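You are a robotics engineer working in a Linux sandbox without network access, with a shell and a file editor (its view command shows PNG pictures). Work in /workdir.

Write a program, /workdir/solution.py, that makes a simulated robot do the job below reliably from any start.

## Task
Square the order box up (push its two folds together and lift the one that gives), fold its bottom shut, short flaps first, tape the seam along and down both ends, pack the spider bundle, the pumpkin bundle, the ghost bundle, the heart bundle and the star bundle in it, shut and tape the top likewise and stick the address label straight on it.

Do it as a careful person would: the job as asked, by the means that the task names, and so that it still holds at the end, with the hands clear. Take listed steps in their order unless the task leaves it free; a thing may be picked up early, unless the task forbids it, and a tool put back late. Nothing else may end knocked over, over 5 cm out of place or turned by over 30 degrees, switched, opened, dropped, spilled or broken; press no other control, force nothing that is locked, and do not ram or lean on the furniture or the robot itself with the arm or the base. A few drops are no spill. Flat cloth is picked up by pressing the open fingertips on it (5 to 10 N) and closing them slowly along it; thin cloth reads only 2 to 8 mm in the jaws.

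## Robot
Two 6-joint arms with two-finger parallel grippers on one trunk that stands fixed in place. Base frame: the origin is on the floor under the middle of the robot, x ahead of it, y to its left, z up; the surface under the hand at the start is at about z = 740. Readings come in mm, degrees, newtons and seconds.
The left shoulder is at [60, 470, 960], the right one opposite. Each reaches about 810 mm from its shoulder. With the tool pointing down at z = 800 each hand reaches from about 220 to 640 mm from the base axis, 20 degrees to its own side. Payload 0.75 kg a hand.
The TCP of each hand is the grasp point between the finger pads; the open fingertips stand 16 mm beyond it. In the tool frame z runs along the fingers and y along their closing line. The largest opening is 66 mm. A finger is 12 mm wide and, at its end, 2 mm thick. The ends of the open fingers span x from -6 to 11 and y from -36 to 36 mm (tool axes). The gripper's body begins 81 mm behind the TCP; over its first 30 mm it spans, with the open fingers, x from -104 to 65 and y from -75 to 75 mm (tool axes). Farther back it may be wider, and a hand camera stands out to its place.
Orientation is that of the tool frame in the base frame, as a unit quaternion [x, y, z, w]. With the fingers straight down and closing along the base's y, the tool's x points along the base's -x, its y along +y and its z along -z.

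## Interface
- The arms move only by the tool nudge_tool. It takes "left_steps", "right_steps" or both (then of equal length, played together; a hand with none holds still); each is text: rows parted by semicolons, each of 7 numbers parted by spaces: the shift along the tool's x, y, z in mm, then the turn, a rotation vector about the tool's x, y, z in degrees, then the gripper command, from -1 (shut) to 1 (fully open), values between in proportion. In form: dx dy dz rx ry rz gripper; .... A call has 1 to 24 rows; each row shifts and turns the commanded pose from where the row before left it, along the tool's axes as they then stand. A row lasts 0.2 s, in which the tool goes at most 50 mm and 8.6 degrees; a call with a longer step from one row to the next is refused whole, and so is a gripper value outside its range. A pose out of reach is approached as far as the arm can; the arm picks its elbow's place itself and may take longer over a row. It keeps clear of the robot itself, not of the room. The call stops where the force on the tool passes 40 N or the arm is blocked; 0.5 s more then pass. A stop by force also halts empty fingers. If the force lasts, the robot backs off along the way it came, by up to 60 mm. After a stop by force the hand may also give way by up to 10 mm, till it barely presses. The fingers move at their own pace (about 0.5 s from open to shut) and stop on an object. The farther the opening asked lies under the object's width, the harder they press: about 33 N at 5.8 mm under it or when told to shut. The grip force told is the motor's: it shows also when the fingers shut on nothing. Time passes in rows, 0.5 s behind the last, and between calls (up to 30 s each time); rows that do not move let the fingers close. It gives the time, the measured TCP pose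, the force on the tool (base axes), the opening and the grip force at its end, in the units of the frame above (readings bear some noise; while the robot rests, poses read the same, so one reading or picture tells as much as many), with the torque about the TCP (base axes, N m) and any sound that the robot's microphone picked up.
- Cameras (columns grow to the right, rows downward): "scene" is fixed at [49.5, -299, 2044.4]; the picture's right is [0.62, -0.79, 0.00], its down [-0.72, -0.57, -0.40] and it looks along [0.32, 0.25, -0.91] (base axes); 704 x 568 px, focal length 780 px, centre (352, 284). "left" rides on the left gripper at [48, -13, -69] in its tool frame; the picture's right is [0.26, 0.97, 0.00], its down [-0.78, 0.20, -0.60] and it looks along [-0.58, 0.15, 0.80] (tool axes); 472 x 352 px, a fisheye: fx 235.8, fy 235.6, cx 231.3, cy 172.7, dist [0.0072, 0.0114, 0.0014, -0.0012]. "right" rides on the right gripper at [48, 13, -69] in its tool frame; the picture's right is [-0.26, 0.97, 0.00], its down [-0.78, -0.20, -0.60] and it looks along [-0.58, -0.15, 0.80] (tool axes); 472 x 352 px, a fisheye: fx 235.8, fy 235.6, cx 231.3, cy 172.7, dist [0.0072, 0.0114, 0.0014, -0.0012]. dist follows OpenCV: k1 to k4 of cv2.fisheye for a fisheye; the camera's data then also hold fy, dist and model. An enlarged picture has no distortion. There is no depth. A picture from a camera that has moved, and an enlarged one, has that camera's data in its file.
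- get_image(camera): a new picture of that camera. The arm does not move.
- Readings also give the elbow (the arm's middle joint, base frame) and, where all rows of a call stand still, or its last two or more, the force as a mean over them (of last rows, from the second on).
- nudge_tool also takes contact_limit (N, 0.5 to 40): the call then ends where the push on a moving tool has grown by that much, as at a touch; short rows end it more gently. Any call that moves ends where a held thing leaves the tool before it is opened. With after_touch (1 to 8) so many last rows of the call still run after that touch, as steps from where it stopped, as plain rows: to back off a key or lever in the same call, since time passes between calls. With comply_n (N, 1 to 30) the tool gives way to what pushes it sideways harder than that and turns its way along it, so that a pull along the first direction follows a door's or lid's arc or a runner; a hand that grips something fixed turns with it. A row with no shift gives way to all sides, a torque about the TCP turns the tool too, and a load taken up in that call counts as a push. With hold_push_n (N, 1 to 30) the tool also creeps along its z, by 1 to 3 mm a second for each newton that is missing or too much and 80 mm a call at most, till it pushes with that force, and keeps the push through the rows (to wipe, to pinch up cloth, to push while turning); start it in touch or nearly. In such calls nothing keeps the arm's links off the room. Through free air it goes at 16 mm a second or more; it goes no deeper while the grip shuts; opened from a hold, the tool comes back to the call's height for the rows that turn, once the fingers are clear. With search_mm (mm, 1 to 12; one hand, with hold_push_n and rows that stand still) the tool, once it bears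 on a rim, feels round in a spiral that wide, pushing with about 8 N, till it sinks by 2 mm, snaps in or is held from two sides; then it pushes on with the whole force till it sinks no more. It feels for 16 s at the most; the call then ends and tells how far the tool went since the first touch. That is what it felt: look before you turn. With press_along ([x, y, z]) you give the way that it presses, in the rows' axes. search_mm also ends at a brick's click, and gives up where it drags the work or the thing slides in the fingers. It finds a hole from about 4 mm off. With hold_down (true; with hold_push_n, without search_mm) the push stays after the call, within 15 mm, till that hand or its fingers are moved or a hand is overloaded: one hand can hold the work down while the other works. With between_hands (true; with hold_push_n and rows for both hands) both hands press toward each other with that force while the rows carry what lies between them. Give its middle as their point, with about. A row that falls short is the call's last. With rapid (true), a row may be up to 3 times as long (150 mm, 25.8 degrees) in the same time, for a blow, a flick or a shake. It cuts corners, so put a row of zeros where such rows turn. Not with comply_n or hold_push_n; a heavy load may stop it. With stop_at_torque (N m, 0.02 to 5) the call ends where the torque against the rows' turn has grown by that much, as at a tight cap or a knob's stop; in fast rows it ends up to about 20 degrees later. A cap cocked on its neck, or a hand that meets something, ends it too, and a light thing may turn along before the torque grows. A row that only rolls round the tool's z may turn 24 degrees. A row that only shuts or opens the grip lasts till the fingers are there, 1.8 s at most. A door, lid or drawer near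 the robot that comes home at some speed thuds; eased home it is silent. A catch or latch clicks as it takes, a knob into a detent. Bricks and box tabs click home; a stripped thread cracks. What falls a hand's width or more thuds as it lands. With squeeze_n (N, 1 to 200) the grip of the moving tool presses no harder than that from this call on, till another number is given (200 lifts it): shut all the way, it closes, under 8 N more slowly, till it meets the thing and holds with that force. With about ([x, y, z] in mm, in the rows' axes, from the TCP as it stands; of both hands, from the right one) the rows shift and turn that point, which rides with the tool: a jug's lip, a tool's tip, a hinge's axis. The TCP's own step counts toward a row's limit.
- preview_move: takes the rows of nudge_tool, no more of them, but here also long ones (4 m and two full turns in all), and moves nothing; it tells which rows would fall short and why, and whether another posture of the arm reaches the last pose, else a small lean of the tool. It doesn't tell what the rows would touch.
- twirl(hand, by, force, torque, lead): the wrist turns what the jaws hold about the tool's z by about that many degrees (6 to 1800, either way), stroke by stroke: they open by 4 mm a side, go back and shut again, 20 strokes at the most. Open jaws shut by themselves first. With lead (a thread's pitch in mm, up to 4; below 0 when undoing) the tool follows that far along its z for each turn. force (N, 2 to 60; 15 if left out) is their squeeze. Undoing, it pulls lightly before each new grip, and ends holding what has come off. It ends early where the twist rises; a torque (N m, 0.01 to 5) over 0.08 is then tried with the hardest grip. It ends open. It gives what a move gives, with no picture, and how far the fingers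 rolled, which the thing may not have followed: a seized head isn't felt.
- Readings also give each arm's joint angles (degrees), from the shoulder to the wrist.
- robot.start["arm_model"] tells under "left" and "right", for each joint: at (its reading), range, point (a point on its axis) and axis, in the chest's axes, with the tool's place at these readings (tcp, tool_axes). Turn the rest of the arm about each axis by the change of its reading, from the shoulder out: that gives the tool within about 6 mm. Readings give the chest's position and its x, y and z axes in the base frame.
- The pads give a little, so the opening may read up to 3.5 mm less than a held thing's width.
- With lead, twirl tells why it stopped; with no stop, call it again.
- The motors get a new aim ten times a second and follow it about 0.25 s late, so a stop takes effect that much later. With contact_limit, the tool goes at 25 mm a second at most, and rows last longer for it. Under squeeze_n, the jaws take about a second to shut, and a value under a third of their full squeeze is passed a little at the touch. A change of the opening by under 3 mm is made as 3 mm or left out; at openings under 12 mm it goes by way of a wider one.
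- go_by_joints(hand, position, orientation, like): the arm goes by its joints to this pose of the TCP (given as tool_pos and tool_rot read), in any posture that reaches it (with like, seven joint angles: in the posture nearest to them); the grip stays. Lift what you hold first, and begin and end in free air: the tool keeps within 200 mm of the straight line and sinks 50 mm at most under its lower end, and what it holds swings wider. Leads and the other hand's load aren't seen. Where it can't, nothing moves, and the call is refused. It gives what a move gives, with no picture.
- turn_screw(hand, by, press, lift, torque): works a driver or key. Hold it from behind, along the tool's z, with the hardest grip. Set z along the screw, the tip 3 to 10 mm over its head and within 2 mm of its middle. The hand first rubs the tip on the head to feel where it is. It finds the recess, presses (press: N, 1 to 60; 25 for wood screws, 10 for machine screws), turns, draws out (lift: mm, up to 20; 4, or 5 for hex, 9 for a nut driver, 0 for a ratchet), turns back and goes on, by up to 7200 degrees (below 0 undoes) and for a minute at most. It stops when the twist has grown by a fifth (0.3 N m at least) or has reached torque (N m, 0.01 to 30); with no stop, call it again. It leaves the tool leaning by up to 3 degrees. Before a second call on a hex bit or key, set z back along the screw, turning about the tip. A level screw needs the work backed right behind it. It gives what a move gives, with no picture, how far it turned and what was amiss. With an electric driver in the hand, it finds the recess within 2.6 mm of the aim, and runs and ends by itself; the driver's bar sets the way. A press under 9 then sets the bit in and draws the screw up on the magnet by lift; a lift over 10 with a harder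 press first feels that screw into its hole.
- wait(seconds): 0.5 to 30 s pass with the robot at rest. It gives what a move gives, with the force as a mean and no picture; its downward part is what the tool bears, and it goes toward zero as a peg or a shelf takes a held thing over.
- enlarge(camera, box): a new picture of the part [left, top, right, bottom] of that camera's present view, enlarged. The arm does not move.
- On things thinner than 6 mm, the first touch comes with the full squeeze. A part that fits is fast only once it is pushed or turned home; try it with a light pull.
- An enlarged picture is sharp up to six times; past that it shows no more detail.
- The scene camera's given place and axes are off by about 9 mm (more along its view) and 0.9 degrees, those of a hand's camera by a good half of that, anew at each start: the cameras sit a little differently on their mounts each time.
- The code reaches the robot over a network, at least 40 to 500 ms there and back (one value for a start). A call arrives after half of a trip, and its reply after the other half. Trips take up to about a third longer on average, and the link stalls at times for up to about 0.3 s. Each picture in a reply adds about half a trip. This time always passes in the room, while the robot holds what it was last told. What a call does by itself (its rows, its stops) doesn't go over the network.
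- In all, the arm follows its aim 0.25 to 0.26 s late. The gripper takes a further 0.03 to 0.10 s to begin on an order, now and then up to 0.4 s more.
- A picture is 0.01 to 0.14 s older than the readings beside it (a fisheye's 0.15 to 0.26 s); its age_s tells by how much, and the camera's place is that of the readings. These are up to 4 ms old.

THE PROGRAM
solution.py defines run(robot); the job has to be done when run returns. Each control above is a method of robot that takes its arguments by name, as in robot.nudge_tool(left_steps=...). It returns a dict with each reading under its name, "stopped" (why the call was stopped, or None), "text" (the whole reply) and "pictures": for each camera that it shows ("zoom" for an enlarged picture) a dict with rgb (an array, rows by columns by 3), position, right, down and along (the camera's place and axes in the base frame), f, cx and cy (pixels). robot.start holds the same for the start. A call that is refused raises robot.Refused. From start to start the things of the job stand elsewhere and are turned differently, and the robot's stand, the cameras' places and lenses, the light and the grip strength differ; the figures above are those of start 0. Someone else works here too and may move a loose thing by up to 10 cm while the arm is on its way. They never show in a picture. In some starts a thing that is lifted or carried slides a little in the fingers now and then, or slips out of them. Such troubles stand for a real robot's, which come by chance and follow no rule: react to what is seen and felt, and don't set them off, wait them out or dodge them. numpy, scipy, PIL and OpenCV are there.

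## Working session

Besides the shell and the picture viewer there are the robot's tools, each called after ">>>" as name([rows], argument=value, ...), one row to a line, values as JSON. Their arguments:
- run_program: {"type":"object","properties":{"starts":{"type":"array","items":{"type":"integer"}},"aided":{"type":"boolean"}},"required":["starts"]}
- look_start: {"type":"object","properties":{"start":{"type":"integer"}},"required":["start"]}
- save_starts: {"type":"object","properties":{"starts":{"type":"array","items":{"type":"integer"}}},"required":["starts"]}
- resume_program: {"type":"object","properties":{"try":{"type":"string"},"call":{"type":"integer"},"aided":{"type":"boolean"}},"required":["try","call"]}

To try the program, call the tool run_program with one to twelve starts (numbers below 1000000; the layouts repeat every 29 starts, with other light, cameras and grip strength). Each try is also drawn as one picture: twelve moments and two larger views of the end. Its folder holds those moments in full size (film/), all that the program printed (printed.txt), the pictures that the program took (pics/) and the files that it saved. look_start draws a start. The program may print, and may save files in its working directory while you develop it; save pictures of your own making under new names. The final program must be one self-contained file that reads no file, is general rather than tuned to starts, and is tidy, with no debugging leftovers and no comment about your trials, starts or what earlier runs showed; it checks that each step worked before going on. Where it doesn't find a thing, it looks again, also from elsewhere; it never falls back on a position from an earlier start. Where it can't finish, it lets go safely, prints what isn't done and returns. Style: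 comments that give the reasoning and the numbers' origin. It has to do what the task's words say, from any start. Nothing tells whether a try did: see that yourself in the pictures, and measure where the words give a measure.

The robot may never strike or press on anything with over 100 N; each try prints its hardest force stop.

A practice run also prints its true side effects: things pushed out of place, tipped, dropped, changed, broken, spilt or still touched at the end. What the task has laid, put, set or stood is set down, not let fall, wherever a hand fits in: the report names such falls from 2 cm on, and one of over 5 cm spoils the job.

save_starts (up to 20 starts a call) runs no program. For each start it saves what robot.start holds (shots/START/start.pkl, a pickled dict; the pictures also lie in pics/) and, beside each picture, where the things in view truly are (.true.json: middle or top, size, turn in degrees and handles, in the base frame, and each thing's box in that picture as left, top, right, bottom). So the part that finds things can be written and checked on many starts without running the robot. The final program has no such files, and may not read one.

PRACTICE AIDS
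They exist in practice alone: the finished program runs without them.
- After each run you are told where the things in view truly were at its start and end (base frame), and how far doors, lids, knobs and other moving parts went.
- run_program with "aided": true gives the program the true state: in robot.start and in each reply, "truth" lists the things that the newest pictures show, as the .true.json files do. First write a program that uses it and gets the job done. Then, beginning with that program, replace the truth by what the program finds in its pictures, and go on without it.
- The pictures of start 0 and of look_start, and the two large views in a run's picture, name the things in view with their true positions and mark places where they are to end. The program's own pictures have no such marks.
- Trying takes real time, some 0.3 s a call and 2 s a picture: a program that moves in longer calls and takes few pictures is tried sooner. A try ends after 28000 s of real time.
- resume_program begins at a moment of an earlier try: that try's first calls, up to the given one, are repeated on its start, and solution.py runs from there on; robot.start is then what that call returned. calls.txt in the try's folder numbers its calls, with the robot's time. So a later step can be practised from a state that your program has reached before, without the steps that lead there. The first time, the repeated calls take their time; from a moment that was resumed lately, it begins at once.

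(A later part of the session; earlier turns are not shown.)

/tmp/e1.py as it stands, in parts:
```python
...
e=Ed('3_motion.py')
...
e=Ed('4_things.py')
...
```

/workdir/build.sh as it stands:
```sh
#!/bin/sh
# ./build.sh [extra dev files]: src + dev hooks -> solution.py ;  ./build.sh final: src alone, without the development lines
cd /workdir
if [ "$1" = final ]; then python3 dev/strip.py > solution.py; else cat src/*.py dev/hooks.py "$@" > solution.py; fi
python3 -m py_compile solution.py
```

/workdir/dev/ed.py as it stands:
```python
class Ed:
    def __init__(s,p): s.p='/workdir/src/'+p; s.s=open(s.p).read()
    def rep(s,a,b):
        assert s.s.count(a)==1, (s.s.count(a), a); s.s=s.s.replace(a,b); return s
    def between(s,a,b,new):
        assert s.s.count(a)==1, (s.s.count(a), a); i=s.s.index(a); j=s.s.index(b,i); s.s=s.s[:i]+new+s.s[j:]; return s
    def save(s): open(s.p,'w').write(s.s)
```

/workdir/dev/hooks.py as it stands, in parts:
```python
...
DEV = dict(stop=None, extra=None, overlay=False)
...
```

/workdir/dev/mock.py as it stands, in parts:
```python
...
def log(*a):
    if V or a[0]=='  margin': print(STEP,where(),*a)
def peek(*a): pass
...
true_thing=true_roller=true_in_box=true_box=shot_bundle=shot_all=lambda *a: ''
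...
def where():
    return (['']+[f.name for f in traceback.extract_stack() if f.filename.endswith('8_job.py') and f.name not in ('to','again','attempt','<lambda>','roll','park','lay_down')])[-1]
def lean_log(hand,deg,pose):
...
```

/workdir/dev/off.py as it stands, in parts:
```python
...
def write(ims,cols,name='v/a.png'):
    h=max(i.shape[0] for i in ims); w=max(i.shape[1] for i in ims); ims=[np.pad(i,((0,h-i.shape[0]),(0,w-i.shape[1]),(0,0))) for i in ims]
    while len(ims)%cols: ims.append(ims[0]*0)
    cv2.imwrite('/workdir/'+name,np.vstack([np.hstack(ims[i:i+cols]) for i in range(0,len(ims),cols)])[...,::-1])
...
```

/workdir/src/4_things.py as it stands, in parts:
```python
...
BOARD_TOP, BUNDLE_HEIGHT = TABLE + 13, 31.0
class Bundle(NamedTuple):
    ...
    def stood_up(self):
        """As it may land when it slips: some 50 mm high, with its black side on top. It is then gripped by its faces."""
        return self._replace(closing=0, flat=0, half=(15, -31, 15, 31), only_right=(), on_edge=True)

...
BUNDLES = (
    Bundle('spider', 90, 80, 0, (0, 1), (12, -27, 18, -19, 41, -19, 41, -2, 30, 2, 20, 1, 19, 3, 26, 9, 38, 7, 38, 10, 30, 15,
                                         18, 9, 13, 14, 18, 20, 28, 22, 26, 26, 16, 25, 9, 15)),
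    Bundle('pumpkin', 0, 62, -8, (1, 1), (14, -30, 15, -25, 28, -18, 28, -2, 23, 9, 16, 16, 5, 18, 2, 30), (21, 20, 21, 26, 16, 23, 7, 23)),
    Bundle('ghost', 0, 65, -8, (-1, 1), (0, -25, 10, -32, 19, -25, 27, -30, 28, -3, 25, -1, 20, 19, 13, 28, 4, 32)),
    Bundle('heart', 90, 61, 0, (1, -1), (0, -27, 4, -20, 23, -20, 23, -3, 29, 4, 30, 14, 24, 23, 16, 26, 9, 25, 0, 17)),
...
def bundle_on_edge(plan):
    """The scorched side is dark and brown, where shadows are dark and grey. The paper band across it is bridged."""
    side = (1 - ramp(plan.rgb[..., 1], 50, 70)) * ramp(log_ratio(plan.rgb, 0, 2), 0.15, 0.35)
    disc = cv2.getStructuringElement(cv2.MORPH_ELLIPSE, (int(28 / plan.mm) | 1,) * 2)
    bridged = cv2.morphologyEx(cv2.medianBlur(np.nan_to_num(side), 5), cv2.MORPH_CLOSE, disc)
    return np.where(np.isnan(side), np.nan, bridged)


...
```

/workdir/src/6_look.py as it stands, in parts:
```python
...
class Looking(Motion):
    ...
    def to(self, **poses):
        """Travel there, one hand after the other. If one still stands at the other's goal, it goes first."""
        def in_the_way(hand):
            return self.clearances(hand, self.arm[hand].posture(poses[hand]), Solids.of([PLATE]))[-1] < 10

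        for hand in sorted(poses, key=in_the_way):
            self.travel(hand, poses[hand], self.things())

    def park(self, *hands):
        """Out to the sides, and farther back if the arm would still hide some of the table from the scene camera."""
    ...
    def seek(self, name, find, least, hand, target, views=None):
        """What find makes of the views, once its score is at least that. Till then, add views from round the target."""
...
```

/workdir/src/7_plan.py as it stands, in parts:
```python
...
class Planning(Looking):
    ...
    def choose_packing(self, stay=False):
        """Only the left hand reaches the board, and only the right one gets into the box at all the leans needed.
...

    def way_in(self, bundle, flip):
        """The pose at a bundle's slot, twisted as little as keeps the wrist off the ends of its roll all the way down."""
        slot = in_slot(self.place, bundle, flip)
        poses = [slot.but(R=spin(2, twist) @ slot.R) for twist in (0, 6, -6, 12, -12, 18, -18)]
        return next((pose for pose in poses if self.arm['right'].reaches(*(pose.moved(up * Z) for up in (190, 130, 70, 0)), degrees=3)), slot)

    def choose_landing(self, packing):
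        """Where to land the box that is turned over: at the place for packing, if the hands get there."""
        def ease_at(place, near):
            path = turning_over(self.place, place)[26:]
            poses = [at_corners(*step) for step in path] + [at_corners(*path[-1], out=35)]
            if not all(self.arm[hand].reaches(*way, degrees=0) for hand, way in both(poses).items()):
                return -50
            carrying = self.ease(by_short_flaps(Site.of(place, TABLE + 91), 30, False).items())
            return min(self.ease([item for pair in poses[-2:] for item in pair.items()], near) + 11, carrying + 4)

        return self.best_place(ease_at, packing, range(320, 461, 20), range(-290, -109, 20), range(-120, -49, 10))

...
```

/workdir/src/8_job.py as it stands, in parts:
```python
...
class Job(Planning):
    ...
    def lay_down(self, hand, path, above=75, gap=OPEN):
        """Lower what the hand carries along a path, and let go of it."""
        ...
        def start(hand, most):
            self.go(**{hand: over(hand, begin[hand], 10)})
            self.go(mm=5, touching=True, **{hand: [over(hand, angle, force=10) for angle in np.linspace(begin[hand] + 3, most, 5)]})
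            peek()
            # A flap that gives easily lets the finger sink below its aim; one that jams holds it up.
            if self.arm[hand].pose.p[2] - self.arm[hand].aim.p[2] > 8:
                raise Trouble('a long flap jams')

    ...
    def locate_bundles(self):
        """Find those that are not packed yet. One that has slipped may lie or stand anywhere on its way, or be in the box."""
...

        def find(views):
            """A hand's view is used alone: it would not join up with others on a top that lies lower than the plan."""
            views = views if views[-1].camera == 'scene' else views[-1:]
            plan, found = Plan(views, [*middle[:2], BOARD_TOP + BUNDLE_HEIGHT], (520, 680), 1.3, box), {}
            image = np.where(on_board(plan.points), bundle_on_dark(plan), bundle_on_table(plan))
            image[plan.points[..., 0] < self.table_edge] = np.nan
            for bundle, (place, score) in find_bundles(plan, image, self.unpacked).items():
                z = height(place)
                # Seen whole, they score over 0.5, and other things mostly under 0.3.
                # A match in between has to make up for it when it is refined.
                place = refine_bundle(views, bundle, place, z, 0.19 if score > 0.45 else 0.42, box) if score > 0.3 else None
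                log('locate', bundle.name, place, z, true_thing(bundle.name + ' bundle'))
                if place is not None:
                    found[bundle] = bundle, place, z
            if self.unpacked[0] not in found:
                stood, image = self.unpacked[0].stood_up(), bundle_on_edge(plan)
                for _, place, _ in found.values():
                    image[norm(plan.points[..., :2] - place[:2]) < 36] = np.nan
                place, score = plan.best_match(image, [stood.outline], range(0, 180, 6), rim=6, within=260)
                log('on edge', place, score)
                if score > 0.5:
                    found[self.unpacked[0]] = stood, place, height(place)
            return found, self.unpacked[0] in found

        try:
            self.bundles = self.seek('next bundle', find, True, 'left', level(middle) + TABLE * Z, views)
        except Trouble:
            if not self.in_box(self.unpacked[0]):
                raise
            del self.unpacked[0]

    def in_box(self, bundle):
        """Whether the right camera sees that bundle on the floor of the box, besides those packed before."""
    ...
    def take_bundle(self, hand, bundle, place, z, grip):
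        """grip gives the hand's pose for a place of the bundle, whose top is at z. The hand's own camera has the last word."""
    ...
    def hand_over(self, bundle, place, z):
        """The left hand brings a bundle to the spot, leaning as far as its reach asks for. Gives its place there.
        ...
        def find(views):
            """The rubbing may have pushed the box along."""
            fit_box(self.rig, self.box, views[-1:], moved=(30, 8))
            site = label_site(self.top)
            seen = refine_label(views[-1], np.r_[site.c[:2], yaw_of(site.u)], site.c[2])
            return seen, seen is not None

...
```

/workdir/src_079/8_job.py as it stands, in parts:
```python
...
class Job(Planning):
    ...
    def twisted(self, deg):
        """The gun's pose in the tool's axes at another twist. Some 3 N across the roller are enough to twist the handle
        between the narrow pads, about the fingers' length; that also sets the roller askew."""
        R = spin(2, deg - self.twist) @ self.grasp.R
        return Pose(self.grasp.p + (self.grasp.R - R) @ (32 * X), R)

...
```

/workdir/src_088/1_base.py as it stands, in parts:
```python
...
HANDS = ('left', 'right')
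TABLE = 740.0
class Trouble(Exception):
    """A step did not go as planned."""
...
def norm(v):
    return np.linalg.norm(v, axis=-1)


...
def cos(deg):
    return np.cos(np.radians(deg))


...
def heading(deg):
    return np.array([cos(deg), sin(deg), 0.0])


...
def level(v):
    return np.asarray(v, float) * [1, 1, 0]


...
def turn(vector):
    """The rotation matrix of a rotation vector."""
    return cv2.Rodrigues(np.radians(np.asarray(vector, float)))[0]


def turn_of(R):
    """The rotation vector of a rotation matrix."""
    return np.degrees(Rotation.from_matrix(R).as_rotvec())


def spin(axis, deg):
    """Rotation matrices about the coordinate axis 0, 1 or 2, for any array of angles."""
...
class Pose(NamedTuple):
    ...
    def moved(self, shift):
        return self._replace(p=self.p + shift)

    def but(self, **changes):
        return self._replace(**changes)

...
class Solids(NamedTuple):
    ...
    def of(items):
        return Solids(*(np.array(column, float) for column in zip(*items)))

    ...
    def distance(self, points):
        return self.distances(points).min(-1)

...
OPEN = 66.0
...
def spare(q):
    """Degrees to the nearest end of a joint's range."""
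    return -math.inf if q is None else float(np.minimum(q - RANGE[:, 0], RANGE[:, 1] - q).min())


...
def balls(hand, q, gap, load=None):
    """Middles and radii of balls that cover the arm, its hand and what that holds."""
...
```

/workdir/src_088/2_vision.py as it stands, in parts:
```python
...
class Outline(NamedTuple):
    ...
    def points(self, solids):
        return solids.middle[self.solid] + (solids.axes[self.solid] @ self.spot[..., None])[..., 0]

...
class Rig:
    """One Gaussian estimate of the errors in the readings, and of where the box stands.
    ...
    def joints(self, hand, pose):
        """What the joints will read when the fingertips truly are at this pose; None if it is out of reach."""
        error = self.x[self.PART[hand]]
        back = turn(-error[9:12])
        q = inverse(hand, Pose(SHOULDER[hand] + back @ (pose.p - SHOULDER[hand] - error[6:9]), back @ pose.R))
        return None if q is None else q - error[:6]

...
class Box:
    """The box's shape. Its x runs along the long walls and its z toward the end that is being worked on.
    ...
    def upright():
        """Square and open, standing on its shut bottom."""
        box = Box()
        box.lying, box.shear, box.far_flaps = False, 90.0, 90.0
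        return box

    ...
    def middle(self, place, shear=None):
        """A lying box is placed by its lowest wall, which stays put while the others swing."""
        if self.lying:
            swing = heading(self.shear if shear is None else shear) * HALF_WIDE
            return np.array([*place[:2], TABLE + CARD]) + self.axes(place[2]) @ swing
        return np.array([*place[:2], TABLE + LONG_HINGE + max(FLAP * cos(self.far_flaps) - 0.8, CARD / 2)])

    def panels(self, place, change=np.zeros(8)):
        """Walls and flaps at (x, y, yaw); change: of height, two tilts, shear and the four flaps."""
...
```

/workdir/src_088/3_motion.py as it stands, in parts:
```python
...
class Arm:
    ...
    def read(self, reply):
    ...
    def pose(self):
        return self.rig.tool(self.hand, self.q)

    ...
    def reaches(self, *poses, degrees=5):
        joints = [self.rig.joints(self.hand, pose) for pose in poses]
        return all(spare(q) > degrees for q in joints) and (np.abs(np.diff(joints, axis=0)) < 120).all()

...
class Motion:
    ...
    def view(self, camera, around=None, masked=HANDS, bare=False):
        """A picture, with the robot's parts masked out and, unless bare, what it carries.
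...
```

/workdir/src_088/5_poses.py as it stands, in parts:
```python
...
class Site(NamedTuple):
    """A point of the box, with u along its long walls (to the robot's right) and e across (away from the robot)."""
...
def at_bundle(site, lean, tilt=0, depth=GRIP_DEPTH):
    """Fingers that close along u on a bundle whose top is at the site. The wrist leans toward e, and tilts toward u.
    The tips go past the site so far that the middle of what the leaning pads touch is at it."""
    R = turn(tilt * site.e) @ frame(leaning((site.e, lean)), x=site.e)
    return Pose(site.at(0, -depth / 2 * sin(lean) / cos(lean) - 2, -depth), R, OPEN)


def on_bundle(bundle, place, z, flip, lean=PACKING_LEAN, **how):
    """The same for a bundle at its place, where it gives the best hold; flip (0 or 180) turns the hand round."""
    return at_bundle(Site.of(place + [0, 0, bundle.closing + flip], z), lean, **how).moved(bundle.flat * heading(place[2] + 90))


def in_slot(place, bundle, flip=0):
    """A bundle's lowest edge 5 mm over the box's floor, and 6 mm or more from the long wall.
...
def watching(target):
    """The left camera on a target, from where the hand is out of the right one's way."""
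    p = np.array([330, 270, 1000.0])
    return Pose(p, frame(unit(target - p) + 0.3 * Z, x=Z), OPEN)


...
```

View /workdir/v/a.png

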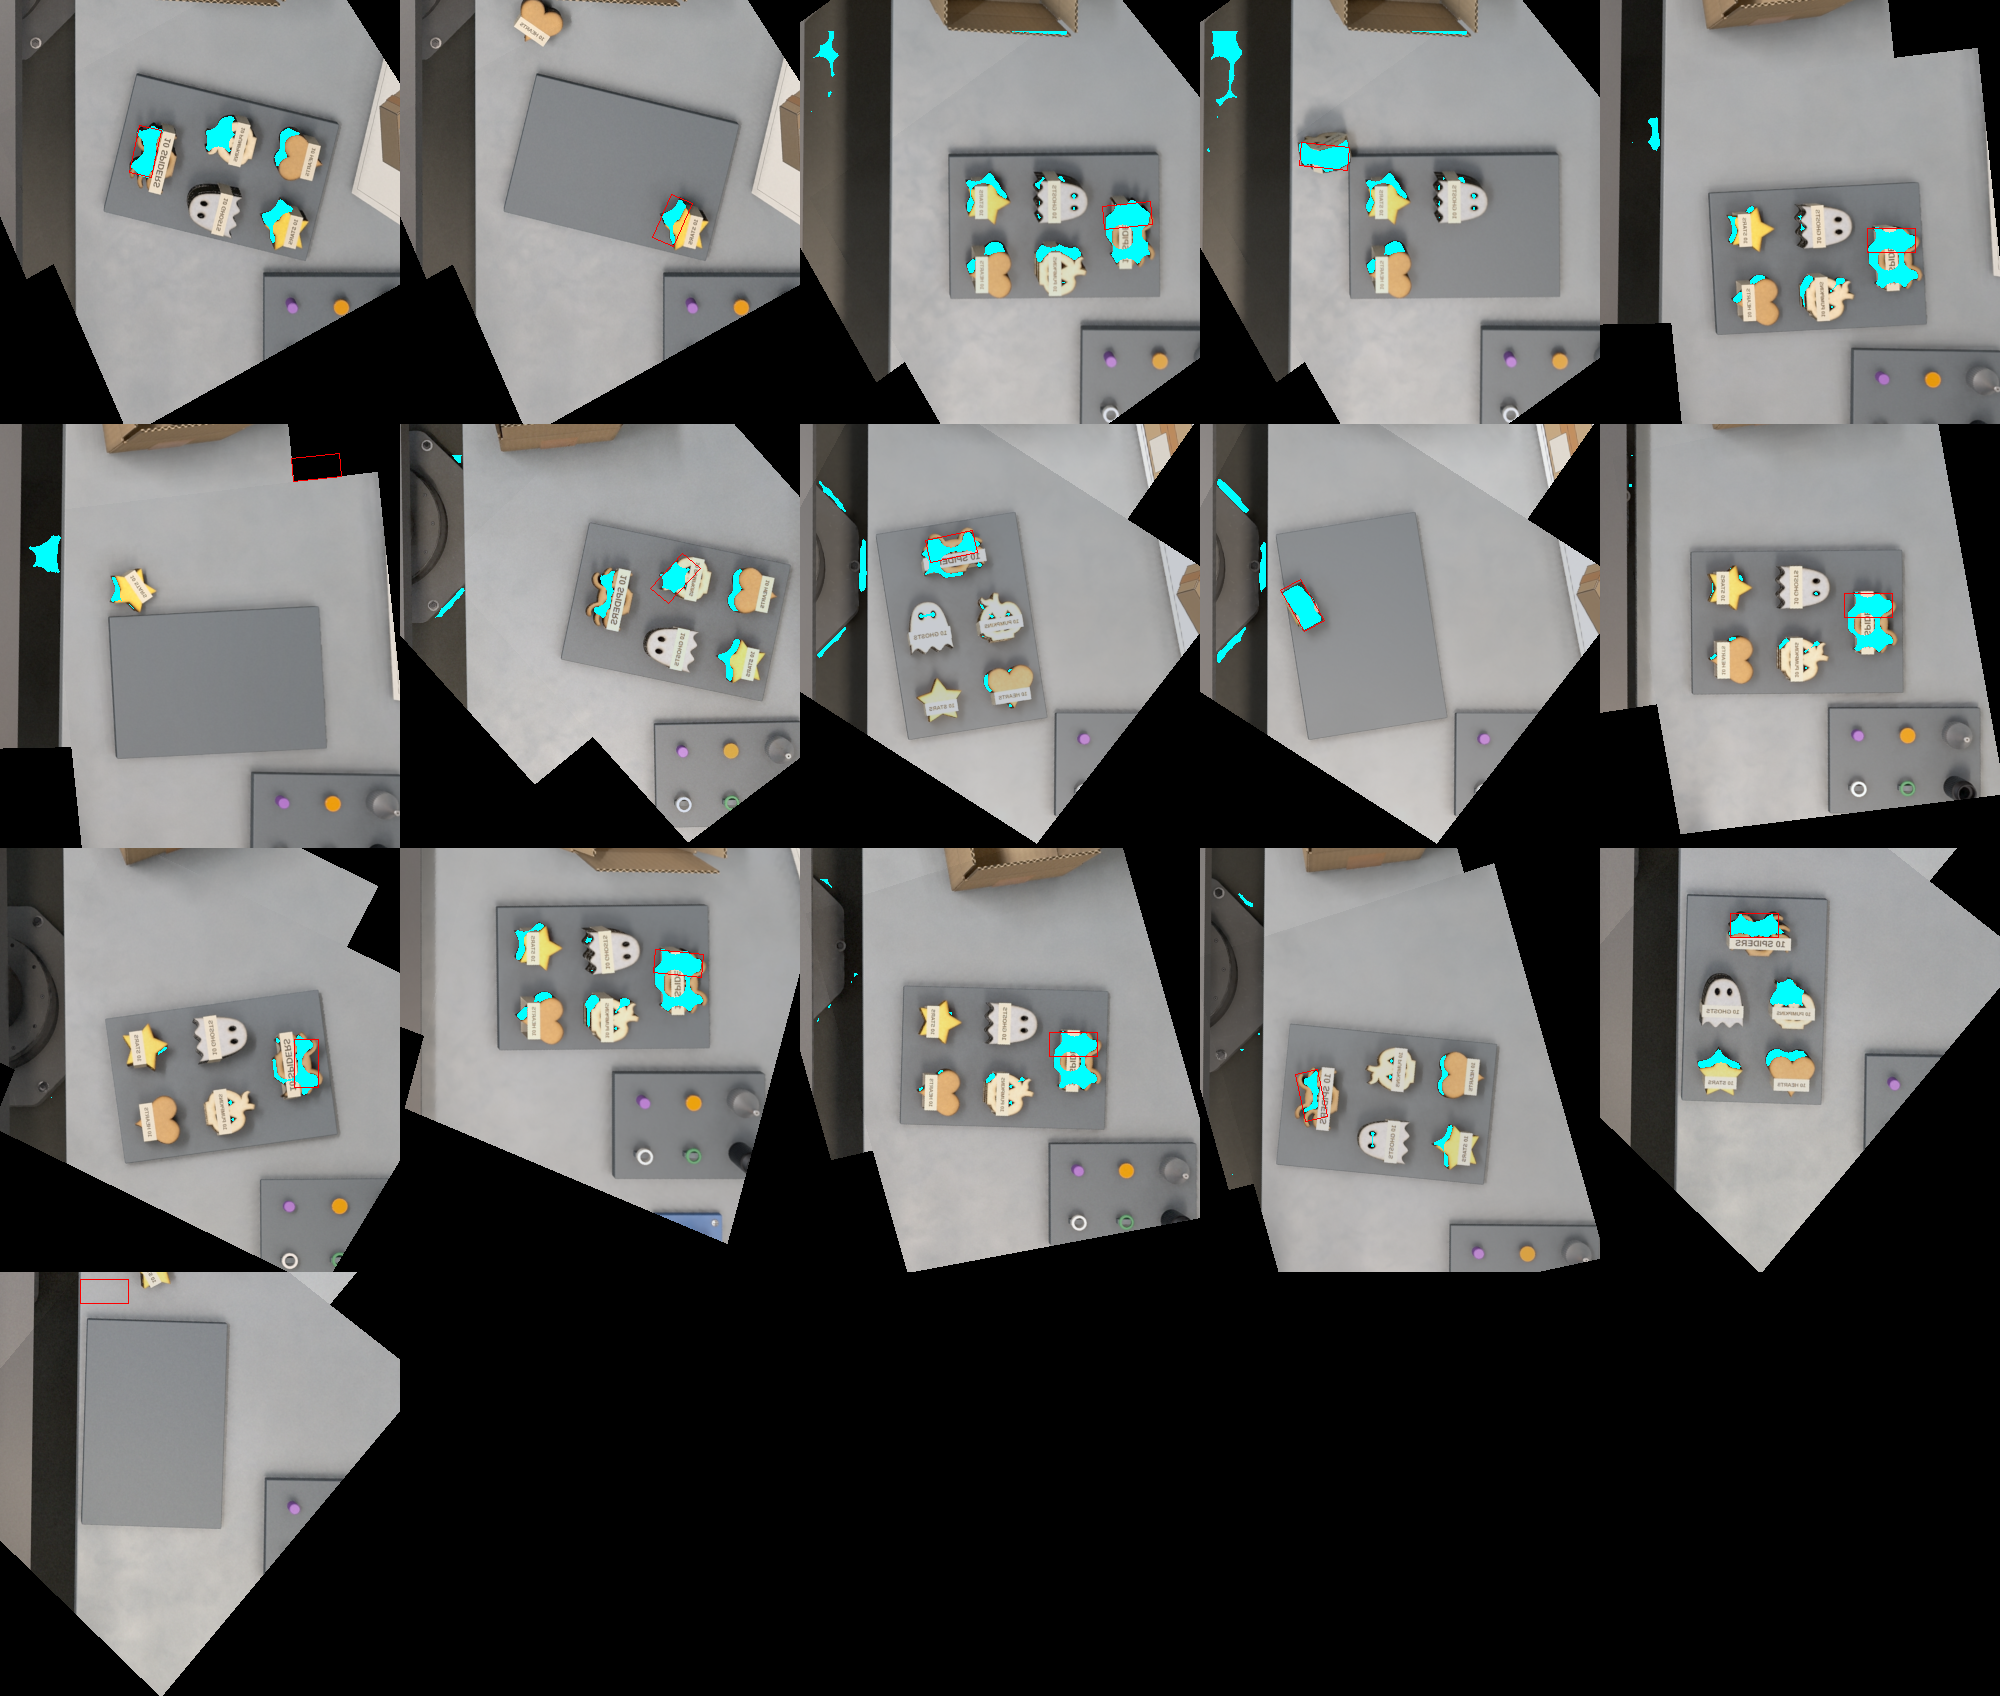

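```bash
cd /workdir; python3 - <<'EOF'
exec(open('/workdir/dev/ed.py').read())
Ed('4_things.py').rep("""    bridged = cv2.morphologyEx(cv2.medianBlur(np.nan_to_num(side), 5), cv2.MORPH_CLOSE, disc)
    return np.where(np.isnan(side), np.nan, bridged)
""","""    return cv2.morphologyEx(cv2.medianBlur(np.nan_to_num(side), 5), cv2.MORPH_CLOSE, disc)
""").save()
Ed('8_job.py').rep("""        def find(views):
            \"\"\"A hand's view is used alone""","""        def find(views, on_edge=False):
            \"\"\"A hand's view is used alone""").rep("""            if self.unpacked[0] not in found:
                stood, image = self.unpacked[0].stood_up(), bundle_on_edge(plan)
                for _, place, _ in found.values():
                    image[norm(plan.points[..., :2] - place[:2]) < 36] = np.nan
""","""            if on_edge:
                stood, image = self.unpacked[0].stood_up(), bundle_on_edge(plan) * (plan.points[..., 0] > self.table_edge - 15)
                for _, place, _ in found.values():
                    image[norm(plan.points[..., :2] - place[:2]) < 36] = 0
""").rep("""                if score > 0.5:
                    found[self.unpacked[0]] = stood""","""                # One on edge scores 0.5 to 0.8.
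                if score > 0.45:
                    found[self.unpacked[0]] = stood""").rep("""        try:
            self.bundles = self.seek('next bundle', find, True, 'left', level(middle) + TABLE * Z, views)
        except Trouble:
            if not self.in_box(self.unpacked[0]):
                raise
            del self.unpacked[0]
""","""        def seek(find):
            self.bundles = self.seek('next bundle', find, True, 'left', level(middle) + TABLE * Z, views)

        try:
            seek(find)
        except Trouble:
            # The gaps between the spider's legs look much like a bundle on edge, so that is thought of last.
            if self.in_box(self.unpacked[0]):
                del self.unpacked[0]
            else:
                seek(functools.partial(find, on_edge=True))
""").save()
EOF
cat > dev/u7.py <<'EOF'
exec(open('/workdir/dev/off.py').read())
rig=Rig(); place=np.array([360,-242,-72.]); b=BUNDLES[4]; panels=Box.upright().panels(place)
for tw in range(-36,37,6):
    s=in_slot(place,b); s=s.but(R=spin(2,tw)@s.R); Q=[rig.joints('right',s.moved(up*Z)) for up in (190,130,70,30,0)]
    print(tw,[round(q[5]) for q in Q],[round(spare(q)) for q in Q],[round((panels.distance(balls('right',q,66)[0])-balls('right',q,66)[1]).min()) for q in Q])
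EOF
python3 dev/u7.py; python3 dev/mock.py v 9 | grep -i "packing\|rows"
```

```text
-36 [-146, -153, -161, -167, -172] [29, 22, 14, 8, 3] [47, 2, -3, -8, -8]
-30 [-151, -157, -164, -169, -174] [24, 18, 11, 6, 1] [48, 7, 4, 3, -2]
-24 [-155, -161, -167, -172, -176] [20, 14, 8, 3, -1] [49, 10, 10, 10, -5]
-18 [-159, -165, -171, -175, -178] [16, 10, 4, 0, -3] [50, 14, 11, 11, -8]
-12 [-163, -169, -174, -177, 180] [12, 6, 1, -2, -5] [51, 17, 8, 8, -10]
-6 [-167, -172, -177, 180, 177] [8, 3, -2, -5, -2] [53, 21, 5, 4, -11]
0 [-171, -176, 180, 177, 175] [4, -1, -5, -2, 0] [54, 21, 2, 1, -10]
6 [-176, -180, 176, 174, 172] [-1, -5, -1, 1, 3] [56, 21, -1, -1, -8]
12 [-180, 177, 173, 171, 169] [-5, -2, 2, 4, 6] [58, 21, -3, -4, -4]
18 [176, 173, 170, 167, 166] [-1, 2, 5, 8, 9] [60, 21, -5, -7, -7]
24 [172, 169, 166, 164, 163] [3, 6, 9, 11, 12] [62, 18, -7, -10, -10]
30 [168, 165, 162, 161, 160] [7, 10, 13, 14, 15] [64, 16, -8, -12, -12]
36 [163, 161, 159, 157, 156] [12, 14, 16, 18, 19] [66, 15, -9, -14, -14]
packing (3.135332300404599, array([ 360., -230., -100.]), array([460., -40.,  60.]))
packing (3.135332300404599, array([ 360., -230., -100.]), array([460., -40.,  60.]))
9  rows 3755 24s 1/make_room/l/near=-7 4/lead_roller/arms=-10 6/carry_open_box/l/lean=6 11/carry_open_box/l/lean=6 12/lead_roller/arms=-10 13/lay_label/arms=-31
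```

```bash
cd /workdir; python3 - <<'EOF'
exec(open('/workdir/dev/ed.py').read())
s=open('/workdir/src/7_plan.py').read()
a=s.index("    def way_in("); b=s.index("    def choose_landing(")
s=s[:a]+'''    def way_in(self, bundle, flip):
        """The pose at a bundle's slot. If the wrist would pass the end of its roll on the way down, it is twisted."""
        slot, panels = in_slot(self.place, bundle, flip), self.box.panels(self.place)
        ways = {twist: [slot.but(R=spin(2, twist) @ slot.R).moved(up * Z) for up in (0, 40, 110, 190)] for twist in range(-36, 37, 6)}
        ease = {twist: self.ease([('right', pose.but(gap=OPEN)) for pose in way], panels) - abs(twist) / 5
                for twist, way in ways.items() if self.arm['right'].reaches(*way, degrees=0)}
        return slot if 0 in ease or not ease else ways[max(ease, key=ease.get)][0]

'''+s[b:]
open('/workdir/src/7_plan.py','w').write(s)
EOF
cat > dev/se.py <<'EOF'
DEV['stop'] = 0
def _x(job):
    global BUNDLE_HEIGHT
    try:
        job.packing, job.spot = job.choose_packing(); job.place = job.packing; job.locate_bundles()
        k0 = int(abs(job.robot.start['left_tool_pos'][0]) * 10) % 5
        for k in range(5):
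            b = BUNDLES[(k0 + k) % 5]; _, place, z = job.bundles[b]
            def poses(flip, lean, yaw):
                take = on_bundle(b, place, z, flip, lean, depth=17); c = np.array([*place[:2], z - 15.5])
                R = spin(2, yaw) @ turn(np.sign(lean) * 74 * heading(place[2] + b.closing + flip))
                return take, take.but(p=R @ (take.p - c) + c + (b.length / 2 - 12) * Z, R=R @ take.R)
            def worth(*how):
                t, l = poses(*how)
                if l.R[2, 2] > -0.7: return -99
                return min(job.ease([('left', p) for p in (t, t.moved(70 * Z), l, l.moved(75 * Z))]), 10) - abs(how[2]) / 60
            how = max(itertools.product((0, 180), (-37, 37), range(-150, 181, 30)), key=lambda how: worth(*how))
            log('stand', b.name, how, worth(*how))
            if worth(*how) > 2: break
        else: raise Trouble('cannot stand any')
        job.take_bundle('left', b, place, z, lambda p: poses(*how)[0].moved(level(p) - level(place)))
        job.lay_down('left', [poses(*how)[1]])
        job.park(*HANDS); peek(); print('stood', b.name, true_thing(b.name + ' bundle'))
        job.unpacked = [b] + [o for o in BUNDLES[BUNDLES.index(b) + 1:]] + [o for o in BUNDLES[:BUNDLES.index(b)]]; job.bundles = {}
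        job.locate_bundles(); shape, place, z = job.bundles[b]; print('found', shape.on_edge, place, z)
        BUNDLE_HEIGHT += 9
        place = job.hand_over(shape, place, z)
        flip = 180 * (cos(place[2] + shape.closing - job.spot[2]) < 0)
        job.to(left=watching(job.box.middle(job.place)))
        job.take_bundle('right', shape, place, TABLE + BUNDLE_HEIGHT, lambda place: on_bundle(shape, place, TABLE + BUNDLE_HEIGHT, flip))
        a = job.arm['right']; job.view('right'); print('held', round(a.width), a.pose.p, true_thing(b.name + ' bundle'))
        job.lay_down('right', a.way_back)
    except Exception as e: print('FAILED', repr(e), [(f.name, f.lineno) for f in traceback.extract_tb(e.__traceback__)][-3:])
    raise RuntimeError('end of test')
DEV['extra'] = _x
EOF
python3 dev/mock.py 9 & ./build.sh dev/se.py; python3 - <<'EOF'
exec(open('/workdir/dev/off.py').read())
s=Site.of(np.array([400,100,30.]),780); p=at_bundle(s,37); print((turn(74*s.u)@p.R)[:,2], p.R[:,2])
rig=Rig(); job=Job.__new__(Job); job.rig=rig; job.place=np.array([360,-242,-72.]); job.box=Box.upright()
class A(Arm):
    def __init__(s): s.hand,s.rig='right',rig
job.arm={'right':A()}
for bb in BUNDLES: print(bb.name, turn_of(job.way_in(bb,0).R@in_slot(job.place,bb,0).R.T))
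EOF
wait
```

```text
[-0.3  0.5 -0.8] [ 0.3 -0.5 -0.8]
spider [0. 0. 0.]
pumpkin [0. 0. 0.]
ghost [0. 0. 0.]
heart [0. 0. 0.]
star [  0.  -0. -30.]
9  rows 3755 24s 1/make_room/l/near=-7 4/lead_roller/arms=-10 6/carry_open_box/l/lean=6 11/carry_open_box/l/lean=6 12/lead_roller/arms=-10 13/lay_label/arms=-31
```

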